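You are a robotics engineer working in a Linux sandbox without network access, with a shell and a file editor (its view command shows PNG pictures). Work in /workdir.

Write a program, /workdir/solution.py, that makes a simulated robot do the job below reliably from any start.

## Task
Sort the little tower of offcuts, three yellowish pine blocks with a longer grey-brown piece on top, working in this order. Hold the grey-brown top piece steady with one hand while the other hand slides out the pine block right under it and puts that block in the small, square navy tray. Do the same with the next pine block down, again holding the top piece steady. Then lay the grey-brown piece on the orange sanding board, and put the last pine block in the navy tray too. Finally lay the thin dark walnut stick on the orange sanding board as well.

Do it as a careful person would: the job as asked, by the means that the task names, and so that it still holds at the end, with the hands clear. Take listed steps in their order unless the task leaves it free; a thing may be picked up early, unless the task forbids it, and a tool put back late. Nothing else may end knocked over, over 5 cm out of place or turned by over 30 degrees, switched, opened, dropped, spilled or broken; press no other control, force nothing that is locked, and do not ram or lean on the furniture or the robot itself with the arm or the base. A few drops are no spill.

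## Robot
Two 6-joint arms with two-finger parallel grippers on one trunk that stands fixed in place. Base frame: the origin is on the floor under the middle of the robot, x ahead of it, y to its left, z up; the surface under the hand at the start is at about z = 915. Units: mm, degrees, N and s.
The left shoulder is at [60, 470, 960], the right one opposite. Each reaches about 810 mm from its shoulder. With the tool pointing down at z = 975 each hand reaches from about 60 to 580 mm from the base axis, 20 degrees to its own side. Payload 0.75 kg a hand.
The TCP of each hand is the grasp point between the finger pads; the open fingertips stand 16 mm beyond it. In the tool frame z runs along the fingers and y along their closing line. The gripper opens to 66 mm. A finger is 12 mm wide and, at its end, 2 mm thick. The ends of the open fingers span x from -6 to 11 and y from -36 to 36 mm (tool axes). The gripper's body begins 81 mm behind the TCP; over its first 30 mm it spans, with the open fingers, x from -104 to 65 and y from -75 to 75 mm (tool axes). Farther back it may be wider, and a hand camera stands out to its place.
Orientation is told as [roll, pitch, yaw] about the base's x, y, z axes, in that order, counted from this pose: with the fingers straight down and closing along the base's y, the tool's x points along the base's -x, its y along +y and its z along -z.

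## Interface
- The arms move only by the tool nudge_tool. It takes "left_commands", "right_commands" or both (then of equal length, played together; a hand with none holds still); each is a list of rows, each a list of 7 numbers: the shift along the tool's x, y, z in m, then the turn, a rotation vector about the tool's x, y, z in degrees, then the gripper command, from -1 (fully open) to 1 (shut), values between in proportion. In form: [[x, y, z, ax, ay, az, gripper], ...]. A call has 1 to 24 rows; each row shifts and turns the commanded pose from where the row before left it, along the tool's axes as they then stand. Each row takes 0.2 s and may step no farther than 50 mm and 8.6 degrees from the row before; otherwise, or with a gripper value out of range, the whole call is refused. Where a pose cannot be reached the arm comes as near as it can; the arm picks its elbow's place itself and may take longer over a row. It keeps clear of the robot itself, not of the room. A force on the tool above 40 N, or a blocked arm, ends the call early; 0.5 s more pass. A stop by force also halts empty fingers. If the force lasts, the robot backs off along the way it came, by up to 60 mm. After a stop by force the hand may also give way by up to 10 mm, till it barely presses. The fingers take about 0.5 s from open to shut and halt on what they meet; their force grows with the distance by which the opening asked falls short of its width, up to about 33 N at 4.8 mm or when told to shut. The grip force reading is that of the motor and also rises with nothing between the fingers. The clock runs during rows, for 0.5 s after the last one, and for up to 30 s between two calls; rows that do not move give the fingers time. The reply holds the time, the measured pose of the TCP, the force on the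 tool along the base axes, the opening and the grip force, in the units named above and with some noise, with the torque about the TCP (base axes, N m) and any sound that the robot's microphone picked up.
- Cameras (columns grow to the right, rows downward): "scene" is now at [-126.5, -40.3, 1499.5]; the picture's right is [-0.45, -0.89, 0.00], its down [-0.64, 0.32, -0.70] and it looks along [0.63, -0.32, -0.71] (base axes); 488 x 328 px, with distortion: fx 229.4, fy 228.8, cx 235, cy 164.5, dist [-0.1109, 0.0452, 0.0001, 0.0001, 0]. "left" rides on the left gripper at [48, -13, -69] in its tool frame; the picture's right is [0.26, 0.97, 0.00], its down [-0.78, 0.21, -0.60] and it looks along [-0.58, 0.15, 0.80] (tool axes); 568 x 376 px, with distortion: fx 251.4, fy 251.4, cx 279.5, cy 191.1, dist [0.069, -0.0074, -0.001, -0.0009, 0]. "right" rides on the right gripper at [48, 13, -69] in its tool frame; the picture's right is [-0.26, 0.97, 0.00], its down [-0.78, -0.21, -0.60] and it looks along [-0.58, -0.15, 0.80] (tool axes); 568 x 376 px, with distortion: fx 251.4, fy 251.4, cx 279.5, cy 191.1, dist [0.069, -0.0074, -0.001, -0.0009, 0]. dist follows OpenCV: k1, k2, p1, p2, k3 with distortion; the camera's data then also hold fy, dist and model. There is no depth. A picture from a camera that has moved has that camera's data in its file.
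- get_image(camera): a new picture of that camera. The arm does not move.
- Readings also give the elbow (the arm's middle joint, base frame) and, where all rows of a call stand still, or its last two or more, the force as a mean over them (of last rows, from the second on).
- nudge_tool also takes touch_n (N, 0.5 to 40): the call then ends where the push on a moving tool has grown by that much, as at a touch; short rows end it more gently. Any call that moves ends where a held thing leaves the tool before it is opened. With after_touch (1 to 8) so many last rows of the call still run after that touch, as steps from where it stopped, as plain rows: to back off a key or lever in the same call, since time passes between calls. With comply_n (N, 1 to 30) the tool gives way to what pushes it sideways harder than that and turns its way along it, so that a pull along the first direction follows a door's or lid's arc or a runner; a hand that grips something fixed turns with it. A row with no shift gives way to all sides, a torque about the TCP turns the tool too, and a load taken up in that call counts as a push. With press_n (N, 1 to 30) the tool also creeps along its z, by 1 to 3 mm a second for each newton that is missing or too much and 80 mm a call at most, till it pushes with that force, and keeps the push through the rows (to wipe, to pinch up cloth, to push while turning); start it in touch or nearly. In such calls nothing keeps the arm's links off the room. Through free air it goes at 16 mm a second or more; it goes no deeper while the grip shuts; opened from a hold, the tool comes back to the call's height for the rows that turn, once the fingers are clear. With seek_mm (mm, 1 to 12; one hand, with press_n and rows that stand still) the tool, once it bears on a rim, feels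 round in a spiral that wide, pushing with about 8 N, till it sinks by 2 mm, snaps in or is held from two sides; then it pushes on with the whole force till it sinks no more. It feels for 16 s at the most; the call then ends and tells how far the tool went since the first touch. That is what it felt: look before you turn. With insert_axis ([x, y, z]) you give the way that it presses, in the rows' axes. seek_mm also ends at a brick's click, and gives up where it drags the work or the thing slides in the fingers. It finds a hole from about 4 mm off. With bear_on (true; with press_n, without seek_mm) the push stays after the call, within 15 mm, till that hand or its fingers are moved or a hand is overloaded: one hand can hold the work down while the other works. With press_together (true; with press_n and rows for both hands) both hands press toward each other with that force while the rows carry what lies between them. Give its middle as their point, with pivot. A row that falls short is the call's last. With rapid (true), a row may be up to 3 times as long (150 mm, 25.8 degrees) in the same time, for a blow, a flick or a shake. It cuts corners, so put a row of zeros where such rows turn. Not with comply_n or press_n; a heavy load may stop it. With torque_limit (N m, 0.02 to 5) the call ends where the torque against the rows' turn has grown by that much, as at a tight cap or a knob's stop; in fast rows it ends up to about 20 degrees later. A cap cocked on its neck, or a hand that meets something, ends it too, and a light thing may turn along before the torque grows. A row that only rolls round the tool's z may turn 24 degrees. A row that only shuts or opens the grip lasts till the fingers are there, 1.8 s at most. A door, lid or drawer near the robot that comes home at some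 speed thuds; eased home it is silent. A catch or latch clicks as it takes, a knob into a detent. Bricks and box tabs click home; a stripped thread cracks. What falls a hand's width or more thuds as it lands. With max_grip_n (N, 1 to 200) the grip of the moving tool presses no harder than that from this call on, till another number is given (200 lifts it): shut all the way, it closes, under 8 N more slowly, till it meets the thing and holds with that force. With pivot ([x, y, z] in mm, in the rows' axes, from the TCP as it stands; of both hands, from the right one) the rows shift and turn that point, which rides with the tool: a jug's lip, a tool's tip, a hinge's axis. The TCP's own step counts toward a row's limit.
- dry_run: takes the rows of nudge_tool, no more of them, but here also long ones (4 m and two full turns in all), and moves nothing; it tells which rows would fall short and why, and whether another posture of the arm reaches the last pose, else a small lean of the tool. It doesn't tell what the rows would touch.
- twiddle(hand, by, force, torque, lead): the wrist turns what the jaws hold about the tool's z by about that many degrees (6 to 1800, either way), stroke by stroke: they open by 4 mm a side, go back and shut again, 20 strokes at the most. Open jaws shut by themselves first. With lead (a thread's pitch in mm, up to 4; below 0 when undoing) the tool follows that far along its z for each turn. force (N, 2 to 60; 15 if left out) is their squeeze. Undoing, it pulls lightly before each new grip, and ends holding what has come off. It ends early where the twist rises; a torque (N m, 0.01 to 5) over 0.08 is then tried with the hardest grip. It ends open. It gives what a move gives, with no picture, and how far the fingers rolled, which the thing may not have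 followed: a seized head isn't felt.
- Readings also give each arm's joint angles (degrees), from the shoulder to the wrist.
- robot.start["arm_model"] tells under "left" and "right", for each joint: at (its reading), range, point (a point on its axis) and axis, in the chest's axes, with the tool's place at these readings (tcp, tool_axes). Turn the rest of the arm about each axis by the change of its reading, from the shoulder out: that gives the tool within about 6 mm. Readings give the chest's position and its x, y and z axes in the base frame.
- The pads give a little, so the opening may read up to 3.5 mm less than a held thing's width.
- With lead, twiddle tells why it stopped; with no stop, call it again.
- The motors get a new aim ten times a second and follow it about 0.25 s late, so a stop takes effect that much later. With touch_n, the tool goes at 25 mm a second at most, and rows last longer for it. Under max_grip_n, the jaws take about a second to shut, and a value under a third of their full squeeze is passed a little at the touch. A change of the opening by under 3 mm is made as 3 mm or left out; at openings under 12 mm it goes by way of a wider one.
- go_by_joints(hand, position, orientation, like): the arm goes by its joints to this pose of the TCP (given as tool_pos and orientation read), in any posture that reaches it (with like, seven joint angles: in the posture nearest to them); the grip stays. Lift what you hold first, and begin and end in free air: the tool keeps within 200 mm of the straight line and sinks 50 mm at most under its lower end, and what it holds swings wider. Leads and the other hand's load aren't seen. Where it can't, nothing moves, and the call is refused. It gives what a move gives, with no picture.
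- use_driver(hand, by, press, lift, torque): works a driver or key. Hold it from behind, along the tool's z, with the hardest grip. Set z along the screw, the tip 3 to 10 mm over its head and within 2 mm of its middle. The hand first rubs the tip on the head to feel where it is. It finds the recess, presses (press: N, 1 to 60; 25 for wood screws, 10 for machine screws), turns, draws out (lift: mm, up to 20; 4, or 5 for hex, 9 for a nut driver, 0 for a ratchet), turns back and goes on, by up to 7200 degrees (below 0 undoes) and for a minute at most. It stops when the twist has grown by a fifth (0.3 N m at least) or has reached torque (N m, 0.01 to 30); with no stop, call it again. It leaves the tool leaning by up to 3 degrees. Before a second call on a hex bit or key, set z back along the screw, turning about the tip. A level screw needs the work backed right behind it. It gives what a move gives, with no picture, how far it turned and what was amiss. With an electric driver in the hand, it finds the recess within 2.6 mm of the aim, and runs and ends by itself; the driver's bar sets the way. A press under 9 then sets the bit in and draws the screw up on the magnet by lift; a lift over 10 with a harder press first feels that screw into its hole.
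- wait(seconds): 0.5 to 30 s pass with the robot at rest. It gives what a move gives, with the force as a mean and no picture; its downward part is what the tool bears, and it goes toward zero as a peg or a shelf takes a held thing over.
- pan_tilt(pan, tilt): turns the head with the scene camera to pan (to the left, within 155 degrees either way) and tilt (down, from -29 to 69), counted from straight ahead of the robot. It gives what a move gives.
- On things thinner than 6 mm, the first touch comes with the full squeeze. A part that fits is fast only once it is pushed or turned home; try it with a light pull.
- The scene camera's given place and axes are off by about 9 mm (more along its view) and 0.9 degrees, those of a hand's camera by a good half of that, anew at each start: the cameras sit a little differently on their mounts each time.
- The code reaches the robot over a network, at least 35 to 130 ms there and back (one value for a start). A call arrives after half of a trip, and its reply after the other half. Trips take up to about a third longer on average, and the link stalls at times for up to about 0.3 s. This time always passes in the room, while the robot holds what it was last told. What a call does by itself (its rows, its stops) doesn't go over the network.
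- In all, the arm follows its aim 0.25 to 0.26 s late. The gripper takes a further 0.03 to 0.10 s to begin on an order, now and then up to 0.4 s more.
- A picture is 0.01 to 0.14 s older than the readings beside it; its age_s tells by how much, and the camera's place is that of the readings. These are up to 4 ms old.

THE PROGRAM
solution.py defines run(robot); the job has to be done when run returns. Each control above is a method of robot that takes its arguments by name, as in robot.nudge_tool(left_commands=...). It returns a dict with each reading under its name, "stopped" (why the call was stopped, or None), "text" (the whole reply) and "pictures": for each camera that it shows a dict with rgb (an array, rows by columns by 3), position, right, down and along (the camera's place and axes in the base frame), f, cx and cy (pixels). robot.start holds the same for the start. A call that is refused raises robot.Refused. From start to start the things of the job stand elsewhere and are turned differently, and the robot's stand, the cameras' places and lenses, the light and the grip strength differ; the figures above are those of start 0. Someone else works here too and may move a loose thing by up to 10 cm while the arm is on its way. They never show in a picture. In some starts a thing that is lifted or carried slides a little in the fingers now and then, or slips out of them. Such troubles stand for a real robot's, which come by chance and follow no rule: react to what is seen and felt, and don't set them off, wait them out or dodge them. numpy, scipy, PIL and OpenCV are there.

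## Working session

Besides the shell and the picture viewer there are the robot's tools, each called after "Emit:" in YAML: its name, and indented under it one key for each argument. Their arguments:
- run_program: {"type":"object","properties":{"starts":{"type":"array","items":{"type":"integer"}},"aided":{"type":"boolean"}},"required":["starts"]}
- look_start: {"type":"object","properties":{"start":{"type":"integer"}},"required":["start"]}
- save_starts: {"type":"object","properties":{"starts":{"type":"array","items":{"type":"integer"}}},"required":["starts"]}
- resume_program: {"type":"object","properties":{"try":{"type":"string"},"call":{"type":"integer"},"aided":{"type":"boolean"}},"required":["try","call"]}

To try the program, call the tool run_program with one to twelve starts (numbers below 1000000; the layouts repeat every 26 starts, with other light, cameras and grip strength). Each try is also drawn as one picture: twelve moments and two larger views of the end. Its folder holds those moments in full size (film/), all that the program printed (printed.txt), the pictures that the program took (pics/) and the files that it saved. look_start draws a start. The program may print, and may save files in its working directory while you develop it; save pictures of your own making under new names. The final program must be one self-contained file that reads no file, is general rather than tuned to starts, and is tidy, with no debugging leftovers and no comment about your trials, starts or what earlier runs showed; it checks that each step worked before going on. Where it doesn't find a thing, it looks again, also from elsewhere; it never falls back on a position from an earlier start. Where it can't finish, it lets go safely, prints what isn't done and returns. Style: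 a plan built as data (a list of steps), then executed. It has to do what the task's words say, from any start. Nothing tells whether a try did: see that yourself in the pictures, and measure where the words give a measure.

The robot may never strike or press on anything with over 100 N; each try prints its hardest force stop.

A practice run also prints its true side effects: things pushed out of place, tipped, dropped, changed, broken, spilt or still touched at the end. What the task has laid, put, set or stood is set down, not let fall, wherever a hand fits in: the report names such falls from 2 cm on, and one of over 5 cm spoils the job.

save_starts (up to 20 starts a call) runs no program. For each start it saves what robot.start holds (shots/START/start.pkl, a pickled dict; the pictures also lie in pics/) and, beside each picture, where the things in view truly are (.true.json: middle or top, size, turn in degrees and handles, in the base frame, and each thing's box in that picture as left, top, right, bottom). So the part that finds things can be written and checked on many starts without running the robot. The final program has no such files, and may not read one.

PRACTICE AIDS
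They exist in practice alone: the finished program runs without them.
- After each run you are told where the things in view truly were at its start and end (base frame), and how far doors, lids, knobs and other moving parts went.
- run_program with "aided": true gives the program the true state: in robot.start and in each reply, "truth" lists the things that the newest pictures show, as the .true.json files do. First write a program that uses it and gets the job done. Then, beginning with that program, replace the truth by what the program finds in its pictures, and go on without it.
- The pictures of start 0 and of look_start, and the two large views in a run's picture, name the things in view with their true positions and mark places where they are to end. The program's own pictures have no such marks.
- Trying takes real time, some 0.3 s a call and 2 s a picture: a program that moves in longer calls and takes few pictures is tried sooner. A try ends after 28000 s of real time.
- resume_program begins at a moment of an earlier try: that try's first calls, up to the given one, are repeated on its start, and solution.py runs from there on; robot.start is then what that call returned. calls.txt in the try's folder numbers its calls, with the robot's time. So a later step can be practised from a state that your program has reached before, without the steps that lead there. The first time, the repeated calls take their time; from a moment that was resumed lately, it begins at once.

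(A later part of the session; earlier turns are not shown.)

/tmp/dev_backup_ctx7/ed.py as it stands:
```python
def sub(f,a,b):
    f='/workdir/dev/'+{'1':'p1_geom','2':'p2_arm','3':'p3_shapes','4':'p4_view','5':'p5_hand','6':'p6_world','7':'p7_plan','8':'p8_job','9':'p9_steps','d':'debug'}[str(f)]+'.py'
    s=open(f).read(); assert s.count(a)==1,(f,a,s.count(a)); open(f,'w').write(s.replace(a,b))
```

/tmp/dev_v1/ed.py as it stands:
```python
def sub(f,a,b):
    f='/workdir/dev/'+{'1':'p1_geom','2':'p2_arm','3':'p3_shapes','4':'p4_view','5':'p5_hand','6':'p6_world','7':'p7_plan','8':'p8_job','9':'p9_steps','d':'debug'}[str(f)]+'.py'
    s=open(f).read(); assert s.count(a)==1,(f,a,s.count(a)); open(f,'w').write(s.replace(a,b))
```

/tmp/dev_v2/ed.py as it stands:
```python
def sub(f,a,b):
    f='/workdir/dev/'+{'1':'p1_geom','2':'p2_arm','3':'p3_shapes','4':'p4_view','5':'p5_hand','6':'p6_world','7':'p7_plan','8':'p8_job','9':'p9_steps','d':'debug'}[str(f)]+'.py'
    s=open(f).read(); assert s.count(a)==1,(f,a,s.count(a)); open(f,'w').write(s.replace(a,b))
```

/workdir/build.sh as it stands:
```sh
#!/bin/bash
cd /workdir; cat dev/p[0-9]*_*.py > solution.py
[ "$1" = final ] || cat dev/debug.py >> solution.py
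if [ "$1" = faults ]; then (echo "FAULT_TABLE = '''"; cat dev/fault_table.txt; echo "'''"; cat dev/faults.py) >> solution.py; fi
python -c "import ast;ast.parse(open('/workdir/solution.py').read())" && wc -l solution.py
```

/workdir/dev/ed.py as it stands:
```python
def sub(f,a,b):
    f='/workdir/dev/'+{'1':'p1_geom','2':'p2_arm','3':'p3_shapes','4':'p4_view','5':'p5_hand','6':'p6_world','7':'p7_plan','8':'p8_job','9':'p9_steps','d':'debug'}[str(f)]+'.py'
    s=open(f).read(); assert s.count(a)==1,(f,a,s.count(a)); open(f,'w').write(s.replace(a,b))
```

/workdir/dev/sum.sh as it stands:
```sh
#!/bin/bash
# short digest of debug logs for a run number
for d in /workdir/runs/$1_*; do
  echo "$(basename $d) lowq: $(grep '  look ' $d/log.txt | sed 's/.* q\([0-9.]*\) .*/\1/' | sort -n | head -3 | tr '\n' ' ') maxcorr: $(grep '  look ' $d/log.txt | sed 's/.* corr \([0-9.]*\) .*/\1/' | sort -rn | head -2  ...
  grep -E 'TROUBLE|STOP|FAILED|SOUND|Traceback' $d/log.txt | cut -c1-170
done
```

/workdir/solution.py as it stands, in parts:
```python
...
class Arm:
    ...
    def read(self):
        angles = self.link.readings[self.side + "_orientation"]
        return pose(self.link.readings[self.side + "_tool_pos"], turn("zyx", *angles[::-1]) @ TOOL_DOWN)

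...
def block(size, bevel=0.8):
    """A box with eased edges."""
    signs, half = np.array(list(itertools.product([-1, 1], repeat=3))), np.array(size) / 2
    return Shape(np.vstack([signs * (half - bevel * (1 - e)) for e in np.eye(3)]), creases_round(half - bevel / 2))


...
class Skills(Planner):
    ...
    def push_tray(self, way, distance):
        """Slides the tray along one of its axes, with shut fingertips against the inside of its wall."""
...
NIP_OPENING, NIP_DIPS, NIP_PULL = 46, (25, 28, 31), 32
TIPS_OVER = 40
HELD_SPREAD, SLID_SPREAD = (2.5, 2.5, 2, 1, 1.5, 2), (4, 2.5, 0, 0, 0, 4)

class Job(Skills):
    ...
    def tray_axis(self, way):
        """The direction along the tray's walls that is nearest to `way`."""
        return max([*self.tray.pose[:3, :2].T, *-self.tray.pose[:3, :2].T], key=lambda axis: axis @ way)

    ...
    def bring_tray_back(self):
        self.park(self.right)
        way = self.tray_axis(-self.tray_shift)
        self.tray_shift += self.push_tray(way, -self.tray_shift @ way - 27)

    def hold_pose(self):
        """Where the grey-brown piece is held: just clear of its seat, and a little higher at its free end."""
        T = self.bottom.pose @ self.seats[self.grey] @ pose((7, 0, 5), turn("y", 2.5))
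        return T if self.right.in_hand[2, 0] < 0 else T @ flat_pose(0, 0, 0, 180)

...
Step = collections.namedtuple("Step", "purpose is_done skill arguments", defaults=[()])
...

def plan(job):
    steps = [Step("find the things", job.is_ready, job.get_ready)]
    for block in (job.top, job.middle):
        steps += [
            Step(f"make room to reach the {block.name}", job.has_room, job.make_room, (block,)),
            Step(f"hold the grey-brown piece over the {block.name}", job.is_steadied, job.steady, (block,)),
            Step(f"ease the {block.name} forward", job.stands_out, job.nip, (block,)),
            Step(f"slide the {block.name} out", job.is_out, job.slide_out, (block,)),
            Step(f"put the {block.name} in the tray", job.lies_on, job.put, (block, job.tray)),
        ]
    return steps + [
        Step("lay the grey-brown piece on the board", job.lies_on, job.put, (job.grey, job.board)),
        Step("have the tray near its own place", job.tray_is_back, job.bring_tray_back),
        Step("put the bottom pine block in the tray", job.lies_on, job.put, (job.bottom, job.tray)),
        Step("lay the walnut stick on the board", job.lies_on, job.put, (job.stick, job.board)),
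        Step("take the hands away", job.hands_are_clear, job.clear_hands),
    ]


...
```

```bash
cd /workdir; cp -r dev /tmp/dev_before_fetch; python - <<'E'
exec(open('/workdir/dev/ed.py').read())
sub(9,"TIPS_OVER = 40\n","TIPS_OVER, FARTHEST_TRAY = 40, 733\n")
sub(9,"-self.tray_shift @ way - 27)","-self.tray_shift @ way - 21)")
sub(9,'''    def hold_pose(self):
''','''    def overreach(self):
        return np.linalg.norm((self.tray.place - self.left.shoulder)[:2]) - FARTHEST_TRAY

    def reaches_tray(self, block):
        return block.host is self.tray or block.holder or self.overreach() < 0

    def fetch_tray(self, block):
        """Draws the tray nearer, if someone has moved it beyond the left hand's reach."""
        toward = (self.left.shoulder - self.tray.place) * [1, 1, 0]
        way = self.tray_axis(toward)
        self.push_tray(way, (self.overreach() + 18) * np.linalg.norm(toward) / (way @ toward))

    def hold_pose(self):
''')
sub(9,'''def plan(job):
    steps =''','''def plan(job):
    def into_tray(block):
        return [Step(f"have the tray in reach for the {block.name}", job.reaches_tray, job.fetch_tray, (block,)),
                Step(f"put the {block.name} in the tray", job.lies_on, job.put, (block, job.tray))]

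    steps =''')
sub(9,'''            Step(f"put the {block.name} in the tray", job.lies_on, job.put, (block, job.tray)),
        ]''','''            *into_tray(block),
        ]''')
sub(9,'''        Step("put the bottom pine block in the tray", job.lies_on, job.put, (job.bottom, job.tray)),
''','''        *into_tray(job.bottom),
''')
E
./build.sh; echo "FARTHEST_TRAY = 700" >> solution.py; tail -5 solution.py; grep -n "make_room" dev/debug.py | cut -c1-200
```

```text
2081 solution.py
    except Exception:
        _log(_tb.format_exc()); raise
    finally:
        _log('END pics', _S['pics']); _pk.dump(_S['rec'], open('rec.pkl', 'wb')); _pk.dump(_S.get('j'), open('joints.pkl', 'wb'))
FARTHEST_TRAY = 700
105:for _n in ('get_ready', 'make_room', 'steady', 'nip', 'slide_out', 'put', 'pick', 'lay', 'set_down', 'take_stock', 'find', 'bring_tray_back', 'clear_hands', 'note_fall'):
```

Emit:
run_program:
  starts: [1069,1071,1087,1088]

```text
start 1069: the program ran to its end; ended at 592 s after 322 calls; force stops 0; side effects: none; picture: runs/026_start1069/film.png
truly, at the start (base frame, mm): grey offcut middle [420.0, 0.0, 966.0], turned -90.0 degrees; pine offcut middle [420.0, 0.0, 951.0], turned -90.0 degrees; pine offcut middle [420.0, 0.0, 934.0], turned -90.0 degrees; orange sanding board middle [651.0, -159.0, 924.0], turned 38.0 degrees; pine offcut middle [420.0, 0.0, 921.0], turned -90.0 degrees; short walnut trim middle [459.0, -321.0, 920.0], turned -44.0 degrees; thin side template middle [460.0, 342.0, 919.0], turned -94.0 degrees
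truly, at the end (base frame, mm): grey offcut middle [652.0, -158.0, 939.0], turned 177.0 degrees; pine offcut middle [640.0, 86.0, 928.0], turned -33.0 degrees; pine offcut middle [640.0, 85.0, 944.0], turned -22.0 degrees; orange sanding board middle [651.0, -159.0, 924.0], turned 38.0 degrees; pine offcut middle [640.0, 85.0, 958.0], turned -27.0 degrees; short walnut trim middle [679.0, -211.0, 938.0], turned 13.0 degrees; drill chuck middle [472.0, 592.0, 1100.0], turned to 0.0 degrees (shut 0.0, open 360.0); thin side template middle [460.0, 342.0, 919.0], turned -94.0 degrees; trim router middle [400.0, 726.0, 1071.0], turned -78.0 degrees; drill trigger middle [533.0, 624.0, 1055.0], slid to -0.0 (shut 0.0, open 8.0); pack two release button middle [513.0, 614.0, 948.0], slid to -0.0 (shut 0.0, open 4.0); cordless drill middle [551.0, 634.0, 1048.0], turned 28.0 degrees; battery pack middle [400.0, 726.0, 940.0], turned -78.0 degrees
truly, parts that move: drill trigger slides from 0 (shut) to 8 (open) mm: -0 at the start, -0 to -0 on the way, -0 at the end; pack two release button slides from 0 (shut) to 4 (open) mm: -0 at the start, -0 to -0 on the way, -0 at the end; drill chuck turns from 0 (shut) to 360 (open) degrees: 0 at the start, 0 to 0 on the way, 0 at the end; nailer safety nose slides from 0 (shut) to 6 (open) mm: -0 at the start, -0 to -0 on the way, -0 at the end; pack three release button slides from 0 (shut) to 4 (open) mm: -0 at the start, -0 to -0 on the way, -0 at the end; nailer trigger slides from 0 (shut) to 7 (open) mm: -0 at the start, -0 to -0 on the way, -0 at the end
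The job is done.

start 1071: the program ran to its end; ended at 585 s after 344 calls; force stops 0; side effects: none; picture: runs/026_start1071/film.png
truly, at the start (base frame, mm): grey offcut middle [420.0, 0.0, 966.0], turned -90.0 degrees; pine offcut middle [420.0, 0.0, 951.0], turned -90.0 degrees; pine offcut middle [420.0, 0.0, 934.0], turned -90.0 degrees; orange sanding board middle [582.0, -161.0, 924.0], turned 15.0 degrees; pine offcut middle [420.0, 0.0, 921.0], turned -90.0 degrees; short walnut trim middle [425.0, -346.0, 920.0], turned 166.0 degrees; drill chuck middle [472.0, 592.0, 1100.0], turned to 0.0 degrees (shut 0.0, open 360.0); router switch middle [347.0, 732.0, 1023.0], slid to 0.0 (shut 0.0, open 12.0); trim router middle [400.0, 726.0, 1071.0], turned -78.0 degrees; thin side template middle [460.0, 342.0, 919.0], turned -94.0 degrees; cordless drill middle [551.0, 634.0, 1048.0], turned 28.0 degrees; pack two release button middle [513.0, 614.0, 948.0], slid to -0.0 (shut 0.0, open 4.0); battery pack middle [400.0, 726.0, 940.0], turned -78.0 degrees; battery pack middle [560.0, 639.0, 940.0], turned 28.0 degrees; brad nailer middle [709.0, 540.0, 1072.0], turned 115.0 degrees; nailer trigger middle [710.0, 538.0, 1081.0], slid to -0.0 (shut 0.0, open 7.0)
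truly, at the end (base frame, mm): grey offcut middle [570.0, -160.0, 939.0], turned -105.0 degrees; pine offcut middle [647.0, 103.0, 928.0], turned -62.0 degrees; pine offcut middle [647.0, 103.0, 944.0], turned -50.0 degrees; orange sanding board middle [582.0, -161.0, 924.0], turned 15.0 degrees; pine offcut middle [648.0, 104.0, 958.0], turned -39.0 degrees; short walnut trim middle [619.0, -184.0, 938.0], turned -105.0 degrees; thin side template middle [460.0, 342.0, 919.0], turned -94.0 degrees; pack two release button middle [513.0, 614.0, 948.0], slid to -0.0 (shut 0.0, open 4.0); cordless drill middle [551.0, 634.0, 1048.0], turned 28.0 degrees
truly, parts that move: drill chuck turns from 0 (shut) to 360 (open) degrees: 0 at the start, 0 to 0 on the way, 0 at the end; router switch slides from 0 (shut) to 12 (open) mm: 0 at the start, 0 to 0 on the way, 0 at the end; pack two release button slides from 0 (shut) to 4 (open) mm: -0 at the start, -0 to -0 on the way, -0 at the end; nailer trigger slides from 0 (shut) to 7 (open) mm: -0 at the start, -0 to -0 on the way, -0 at the end; nailer safety nose slides from 0 (shut) to 6 (open) mm: -0 at the start, -0 to -0 on the way, -0 at the end; pack three release button slides from 0 (shut) to 4 (open) mm: -0 at the start, -0 to -0 on the way, -0 at the end; drill trigger slides from 0 (shut) to 8 (open) mm: -0 at the start, -0 to -0 on the way, -0 at the end
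The job is done.

start 1087: the program ran to its end; ended at 509 s after 306 calls; force stops 0; side effects: none; picture: runs/026_start1087/film.png
truly, at the start (base frame, mm): grey offcut middle [370.0, -50.0, 966.0], turned -90.0 degrees; pine offcut middle [370.0, -50.0, 951.0], turned -90.0 degrees; pine offcut middle [370.0, -50.0, 934.0], turned -90.0 degrees; orange sanding board middle [576.0, -206.0, 924.0], turned -170.0 degrees; pine offcut middle [370.0, -50.0, 921.0], turned -90.0 degrees; short walnut trim middle [334.0, -384.0, 920.0], turned -168.0 degrees; drill chuck middle [422.0, 542.0, 1100.0], turned to 0.0 degrees (shut 0.0, open 360.0); router bit middle [349.0, 682.0, 1152.0], turned to 0.0 degrees (shut 0.0, open 360.0); trim router middle [350.0, 676.0, 1071.0], turned -78.0 degrees; router switch middle [297.0, 682.0, 1023.0], slid to 0.0 (shut 0.0, open 12.0); cordless drill middle [501.0, 584.0, 1048.0], turned 28.0 degrees; pack two release button middle [463.0, 564.0, 948.0], slid to -0.0 (shut 0.0, open 4.0); battery pack middle [350.0, 676.0, 940.0], turned -78.0 degrees; thin side template middle [410.0, 292.0, 919.0], turned -94.0 degrees; battery pack middle [510.0, 589.0, 940.0], turned 28.0 degrees; brad nailer middle [659.0, 490.0, 1072.0], turned 115.0 degrees
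truly, at the end (base frame, mm): grey offcut middle [552.0, -204.0, 939.0], turned -93.0 degrees; pine offcut middle [595.0, 26.0, 944.0], turned -28.0 degrees; orange sanding board middle [576.0, -206.0, 924.0], turned -170.0 degrees; pine offcut middle [595.0, 23.0, 958.0], turned -39.0 degrees; short walnut trim middle [612.0, -233.0, 938.0], turned -108.0 degrees; drill chuck middle [422.0, 542.0, 1100.0], turned to 0.0 degrees (shut 0.0, open 360.0); thin side template middle [410.0, 292.0, 919.0], turned -94.0 degrees; drill trigger middle [483.0, 574.0, 1055.0], slid to -0.0 (shut 0.0, open 8.0); trim router middle [350.0, 676.0, 1071.0], turned -78.0 degrees; cordless drill middle [501.0, 584.0, 1048.0], turned 28.0 degrees; pack two release button middle [463.0, 564.0, 948.0], slid to -0.0 (shut 0.0, open 4.0); battery pack middle [350.0, 676.0, 940.0], turned -78.0 degrees; battery pack middle [510.0, 589.0, 940.0], turned 28.0 degrees; brad nailer middle [659.0, 490.0, 1072.0], turned 115.0 degrees
truly, parts that move: drill chuck turns from 0 (shut) to 360 (open) degrees: 0 at the start, 0 to 0 on the way, 0 at the end; router bit turns from 0 (shut) to 360 (open) degrees: 0 at the start, 0 to 0 on the way, 0 at the end; router switch slides from 0 (shut) to 12 (open) mm: 0 at the start, 0 to 0 on the way, 0 at the end; pack two release button slides from 0 (shut) to 4 (open) mm: -0 at the start, -0 to -0 on the way, -0 at the end; drill trigger slides from 0 (shut) to 8 (open) mm: -0 at the start, -0 to -0 on the way, -0 at the end; nailer safety nose slides from 0 (shut) to 6 (open) mm: -0 at the start, -0 to -0 on the way, -0 at the end; pack three release button slides from 0 (shut) to 4 (open) mm: -0 at the start, -0 to -0 on the way, -0 at the end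; nailer trigger slides from 0 (shut) to 7 (open) mm: -0 at the start, -0 to -0 on the way, -0 at the end
The job is done.

start 1088: the program ran to its end; ended at 519 s after 335 calls; force stops 0; side effects: none; picture: runs/026_start1088/film.png
truly, at the start (base frame, mm): grey offcut middle [420.0, 0.0, 966.0], turned -90.0 degrees; pine offcut middle [420.0, 0.0, 951.0], turned -90.0 degrees; small navy tray top [525.0, 83.0, 918.0], turned -82.0 degrees; pine offcut middle [420.0, 0.0, 934.0], turned -90.0 degrees; orange sanding board middle [608.0, -211.0, 924.0], turned 87.0 degrees; pine offcut middle [420.0, 0.0, 921.0], turned -90.0 degrees; short walnut trim middle [369.0, -151.0, 920.0], turned 153.0 degrees; drill chuck middle [472.0, 592.0, 1100.0], turned to 0.0 degrees (shut 0.0, open 360.0); router switch middle [347.0, 732.0, 1023.0], slid to 0.0 (shut 0.0, open 12.0); trim router middle [400.0, 726.0, 1071.0], turned -78.0 degrees; thin side template middle [460.0, 342.0, 919.0], turned -94.0 degrees; cordless drill middle [551.0, 634.0, 1048.0], turned 28.0 degrees; pack two release button middle [513.0, 614.0, 948.0], slid to -0.0 (shut 0.0, open 4.0); battery pack middle [400.0, 726.0, 940.0], turned -78.0 degrees; battery pack middle [560.0, 639.0, 940.0], turned 28.0 degrees; small navy tray middle [525.0, 83.0, 942.0], turned -82.0 degrees
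truly, at the end (base frame, mm): grey offcut middle [603.0, -183.0, 939.0], turned -170.0 degrees; pine offcut middle [558.0, 84.0, 928.0], turned -79.0 degrees; pine offcut middle [557.0, 83.0, 944.0], turned -19.0 degrees; orange sanding board middle [608.0, -211.0, 924.0], turned 87.0 degrees; pine offcut middle [556.0, 83.0, 958.0], turned -38.0 degrees; short walnut trim middle [615.0, -251.0, 938.0], turned -170.0 degrees; thin side template middle [460.0, 342.0, 919.0], turned -94.0 degrees; drill trigger middle [533.0, 624.0, 1055.0], slid to -0.0 (shut 0.0, open 8.0); pack two release button middle [513.0, 614.0, 948.0], slid to -0.0 (shut 0.0, open 4.0); cordless drill middle [551.0, 634.0, 1048.0], turned 28.0 degrees; battery pack middle [400.0, 726.0, 940.0], turned -78.0 degrees
truly, parts that move: drill chuck turns from 0 (shut) to 360 (open) degrees: 0 at the start, 0 to 0 on the way, 0 at the end; router switch slides from 0 (shut) to 12 (open) mm: 0 at the start, 0 to 0 on the way, 0 at the end; pack two release button slides from 0 (shut) to 4 (open) mm: -0 at the start, -0 to -0 on the way, -0 at the end; nailer safety nose slides from 0 (shut) to 6 (open) mm: -0 at the start, -0 to -0 on the way, -0 at the end; pack three release button slides from 0 (shut) to 4 (open) mm: -0 at the start, -0 to -0 on the way, -0 at the end; nailer trigger slides from 0 (shut) to 7 (open) mm: -0 at the start, -0 to -0 on the way, -0 at the end; drill trigger slides from 0 (shut) to 8 (open) mm: -0 at the start, -0 to -0 on the way, -0 at the end
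The job is done.
```

```bash
cd /workdir; dev/sum.sh 026; grep -H push_tray runs/026_*/log.txt; grep -H "spot worth" runs/026_start10{69,71,87}/log.txt | cut -c1-130
```

```text
026_start1069 lowq: 0.63 0.70 0.79  maxcorr: 8.7 8.5  drops: 15 minworth: -4.3 pushes: 1
026_start1071 lowq: 0.64 0.75 0.78  maxcorr: 14.0 4.3  drops: 0 minworth: -0.8 pushes: 1
026_start1087 lowq: 0.78 0.79 0.80  maxcorr: 11.8 5.9  drops: 0 minworth: -0.6 pushes: 0
026_start1088 lowq: 0.81 0.81 0.84  maxcorr: 11.8 5.6  drops: 0 minworth: 1.7 pushes: 2
runs/026_start1069/log.txt:[95 155s]   push_tray   asked [-1.  0.  0.] x 53 got [-38.    0.4  -0. ] yaw 179 room 77.9
runs/026_start1071/log.txt:[109 170s]   push_tray   asked [-0.5  0.9 -0. ] x 51 got [-19.1  38.2   0. ] yaw -152 room 63.9
runs/026_start1088/log.txt:[31 53s]   push_tray   asked [1.  0.2 0. ] x 49 got [48.1  6.5  0. ] yaw -78 room 5.9
runs/026_start1088/log.txt:[255 395s]   push_tray   asked [-1.  -0.2 -0. ] x 28 got [-18.   -3.7   0. ] yaw -79 room -10.5
runs/026_start1069/log.txt:[111 219s]   spot worth -3.8 [638.3  87.9 944.5] h-33.0 d49.3 r0.0 drop 15
runs/026_start1069/log.txt:[115 227s]   spot worth -4.3 [638.6  87.6 944. ] h-32.8 d49.3 r0.0 drop 15
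runs/026_start1069/log.txt:[195 354s]   spot worth 4.6 [637.9  89.7 960.3] h-21.0 d50.2 r0.0 drop 0
runs/026_start1069/log.txt:[199 360s]   spot worth 4.6 [638.   89.4 960.2] h-20.7 d50.1 r0.4 drop 0
runs/026_start1069/log.txt:[217 392s]   spot worth 6.1 [ 619.8 -154.6  952. ] h-2.2 d45.3 r0.0 drop 0
runs/026_start1069/log.txt:[223 402s]   spot worth 6.3 [ 619.  -156.4  950.5] h-2.4 d43.8 r-0.2 drop 0
runs/026_start1069/log.txt:[261 464s]   spot worth 6.6 [635.4  91.3 971.7] h-33.1 d45.1 r0.0 drop 0
runs/026_start1069/log.txt:[265 471s]   spot worth 6.5 [635.7  90.6 970.8] h-27.3 d45.2 r0.1 drop 0
runs/026_start1069/log.txt:[299 552s]   spot worth 2.6 [ 679.1 -210.3  953.6] h12.7 d55.2 r0.0 drop 0
runs/026_start1069/log.txt:[303 559s]   spot worth 2.5 [ 680.9 -210.   951.8] h12.4 d55.1 r-0.1 drop 0
runs/026_start1071/log.txt:[129 232s]   spot worth -0.8 [657.6  97.9 938.8] h-61.3 d44.3 r0.0 drop 0
runs/026_start1071/log.txt:[134 240s]   spot worth -0.6 [656.4  98.  938.5] h-61.8 d44.4 r-0.2 drop 0
runs/026_start1071/log.txt:[223 373s]   spot worth 5.3 [646.1 113.1 961.2] h-49.3 d49.5 r0.0 drop 0
runs/026_start1071/log.txt:[227 379s]   spot worth 5.4 [646.5 112.4 960.9] h-49.7 d49.4 r-0.1 drop 0
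runs/026_start1071/log.txt:[243 409s]   spot worth 6.7 [ 570.3 -171.9  953.4] h60.0 d51.3 r0.0 drop 0
runs/026_start1071/log.txt:[248 416s]   spot worth 6.8 [ 566.  -191.5  950.9] h75.2 d49.0 r0.1 drop 0
runs/026_start1071/log.txt:[280 474s]   spot worth 6.6 [646.2 112.8 972.1] h-37.3 d44.3 r0.0 drop 0
runs/026_start1071/log.txt:[284 480s]   spot worth 6.6 [646.  112.8 971.1] h-37.4 d44.6 r0.4 drop 0
runs/026_start1071/log.txt:[321 544s]   spot worth 5.8 [ 624.1 -190.1  952.8] h75.3 d44.8 r0.0 drop 0
runs/026_start1071/log.txt:[326 553s]   spot worth 5.8 [ 623.7 -188.9  952.8] h75.5 d44.8 r0.0 drop 0
runs/026_start1087/log.txt:[98 176s]   spot worth -0.6 [609.7  26.  938.3] h-15.4 d44.3 r0.0 drop 0
runs/026_start1087/log.txt:[102 183s]   spot worth -0.6 [608.   26.  938.7] h-15.5 d46.4 r0.0 drop 0
runs/026_start1087/log.txt:[181 303s]   spot worth 5.6 [595.2  29.3 960.8] h-27.5 d49.8 r0.0 drop 0
runs/026_start1087/log.txt:[185 309s]   spot worth 5.3 [593.5  30.  960.7] h-27.4 d49.9 r0.1 drop 0
runs/026_start1087/log.txt:[203 341s]   spot worth 6.8 [ 563.  -238.9  955.7] h71.1 d52.4 r0.0 drop 0
runs/026_start1087/log.txt:[208 348s]   spot worth 7.1 [ 549.6 -242.4  951.8] h86.3 d49.0 r-0.1 drop 0
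runs/026_start1087/log.txt:[239 403s]   spot worth 6.6 [593.7  29.8 972.3] h-39.5 d44.7 r0.0 drop 0
runs/026_start1087/log.txt:[243 408s]   spot worth 6.4 [594.5  29.  975.6] h-39.5 d45.4 r-0.0 drop 0
runs/026_start1087/log.txt:[284 471s]   spot worth 6.1 [ 614.1 -238.6  953.2] h71.6 d54.4 r0.0 drop 0
runs/026_start1087/log.txt:[288 478s]   spot worth 6.1 [ 613.8 -238.9  952.8] h71.8 d54.2 r-0.1 drop 0
```

View /workdir/runs/026_start1087/film.png

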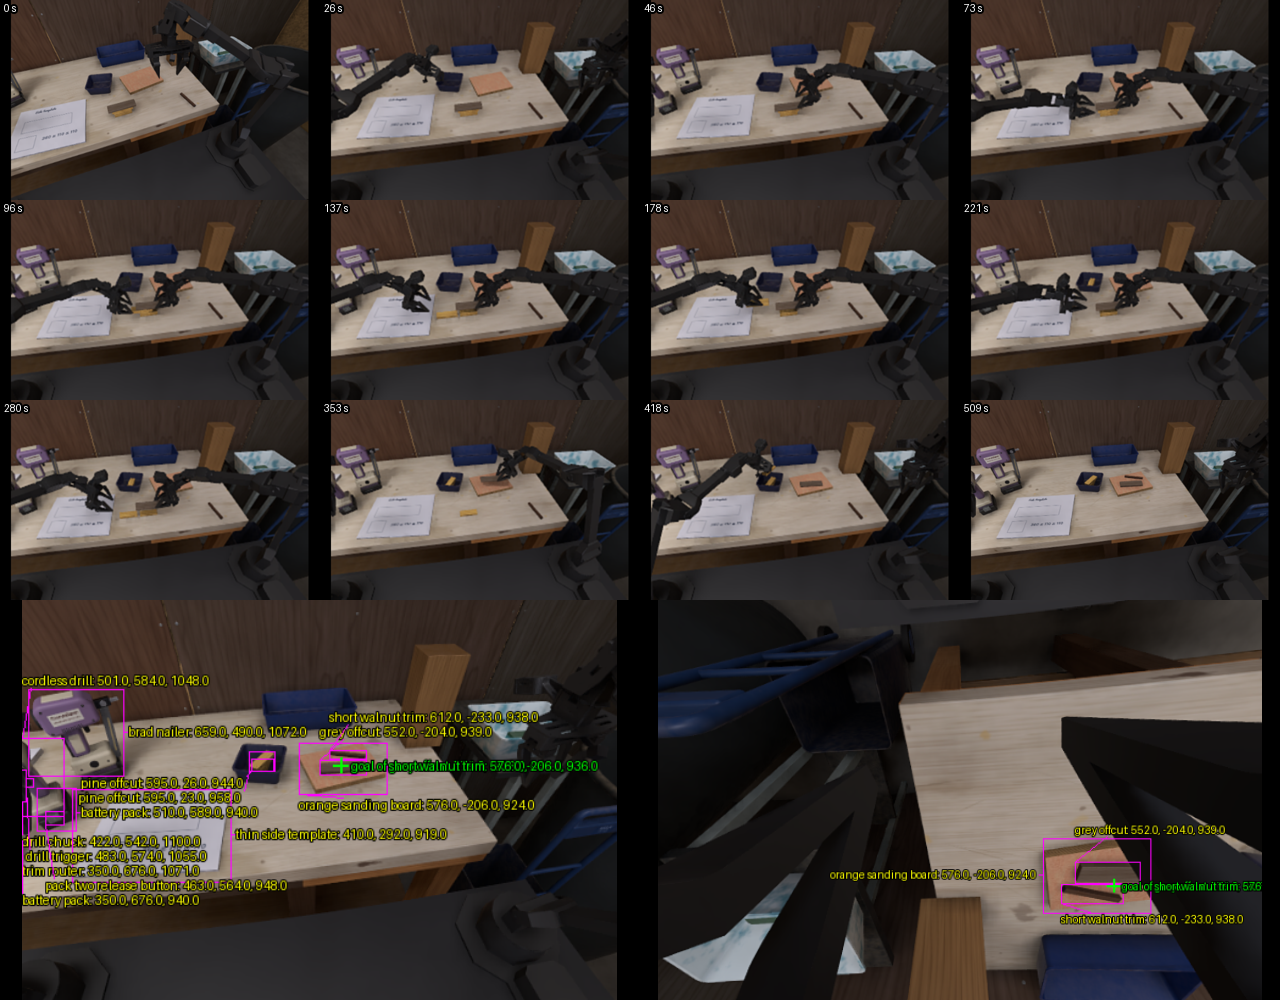

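```bash
cd /workdir; python - <<'E'
exec(open('/workdir/dev/ed.py').read())
sub(9,'"""Draws the tray nearer, if someone has moved it beyond the left hand\'s reach."""','"""Draws nearer a tray that stands beyond the left hand\'s reach."""')
E
./build.sh final; awk 'length>120' solution.py | wc -l; grep -n -E "open\(|pickle|truth|_log|debug|TODO|imwrite|sleep|start [0-9]|trial|run [0-9]" solution.py; grep -n "FARTHEST_TRAY" solution.py; head -60 solution.py; python - <<'E'
import ast,re
s=open('/workdir/solution.py').read();t=ast.parse(s)
names=[n.name for n in ast.walk(t) if isinstance(n,(ast.FunctionDef,ast.ClassDef))]+[x.id for n in t.body if isinstance(n,ast.Assign) for tg in n.targets for x in ast.walk(tg) if isinstance(x,ast.Name)]
print('unused:',[n for n in set(names) if len(re.findall(r'\b'+n+r'\b',s))<2])
E
grep -n '#' solution.py | cut -c1-130; md5sum solution.py; cp solution.py /tmp/final_v1.py
```

```text
1942 solution.py
0
1682:TIPS_OVER, FARTHEST_TRAY = 40, 733
1750:        return np.linalg.norm((self.tray.place - self.left.shoulder)[:2]) - FARTHEST_TRAY
"""Sorts a little tower of offcuts into a tray and onto a sanding board, with two arms.

The job is a list of steps (see `plan`), each with a check. The things are found by matching their edges in
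the cameras' pictures, and the same matches correct the arms' own readings. After a setback the robot takes
stock, searches for what it has lost, and goes on with the first step that is not done.
"""

import collections
import copy
import functools
import itertools

import cv2
import numpy as np
from scipy.spatial import ConvexHull
from scipy.spatial.transform import Rotation

# ------------------------------------------------------------------ geometry
# Poses are 4 x 4 matrices in the base frame; lengths in mm, angles in degrees.

BENCH = 915.0


def turn(axes, *angles):
    """Turns about the named axes, each about its axis as the turns before have left it."""
    R = np.eye(3)
    for axis, angle in zip(axes, np.radians(angles)):
        i, j = {"x": (1, 2), "y": (2, 0), "z": (0, 1)}[axis]
        step, c, s = np.eye(3), np.cos(angle), np.sin(angle)
        step[i, i], step[i, j], step[j, i], step[j, j] = c, -s, s, c
        R = R @ step
    return R


def pose(position=(0, 0, 0), axes=None):
    T = np.eye(4)
    T[:3, 3] = position
    if axes is not None:
        T[:3, :3] = axes
    return T


def flat_pose(x, y, z, yaw):
    return pose((x, y, z), turn("z", yaw))


def tool_axes(heading, dip):
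    """Axes of a tool that points along `heading`, `dip` below level, closing level."""
    return turn("zy", heading, 90 + dip)


def inverse(T):
    return np.linalg.inv(T)


def apply(T, points):
    return np.asarray(points, float) @ T[:3, :3].T + T[:3, 3]


def shifted(T, by):
unused: []
18:# ------------------------------------------------------------------ geometry
19:# Poses are 4 x 4 matrices in the base frame; lengths in mm, angles in degrees.
110:# ---------------------------------------------------------------------- arms
330:# -------------------------------------------------------------------- shapes
465:# A finger in the tool's frame, with y counted outward from half the opening.
473:# The hand's camera as it is meant to sit, and the rails, bracket and wrist behind the fingers.
490:# -------------------------------------------------------------------- vision
492:# Colours as logarithms against the bench's: brightness, red over green and green over blue,
493:# the last two less the warmth that all shade has. Each is given as its middle and its spread;
494:# further pairs are how the thing's sides, ends or shaded parts can look, and count half.
838:# --------------------------------------------------------------------- hands
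1030:# ------------------------------------------------------------ what lies where
1306:# ------------------------------------------------- choosing grips and places
1443:# -------------------------------------------------------------------- skills
1678:# --------------------------------------------------------------------- steps
1877:# ---------------------------------------------------------------------- plan
8d74a35ff4a32392664fdb365d8151ae  solution.py
```

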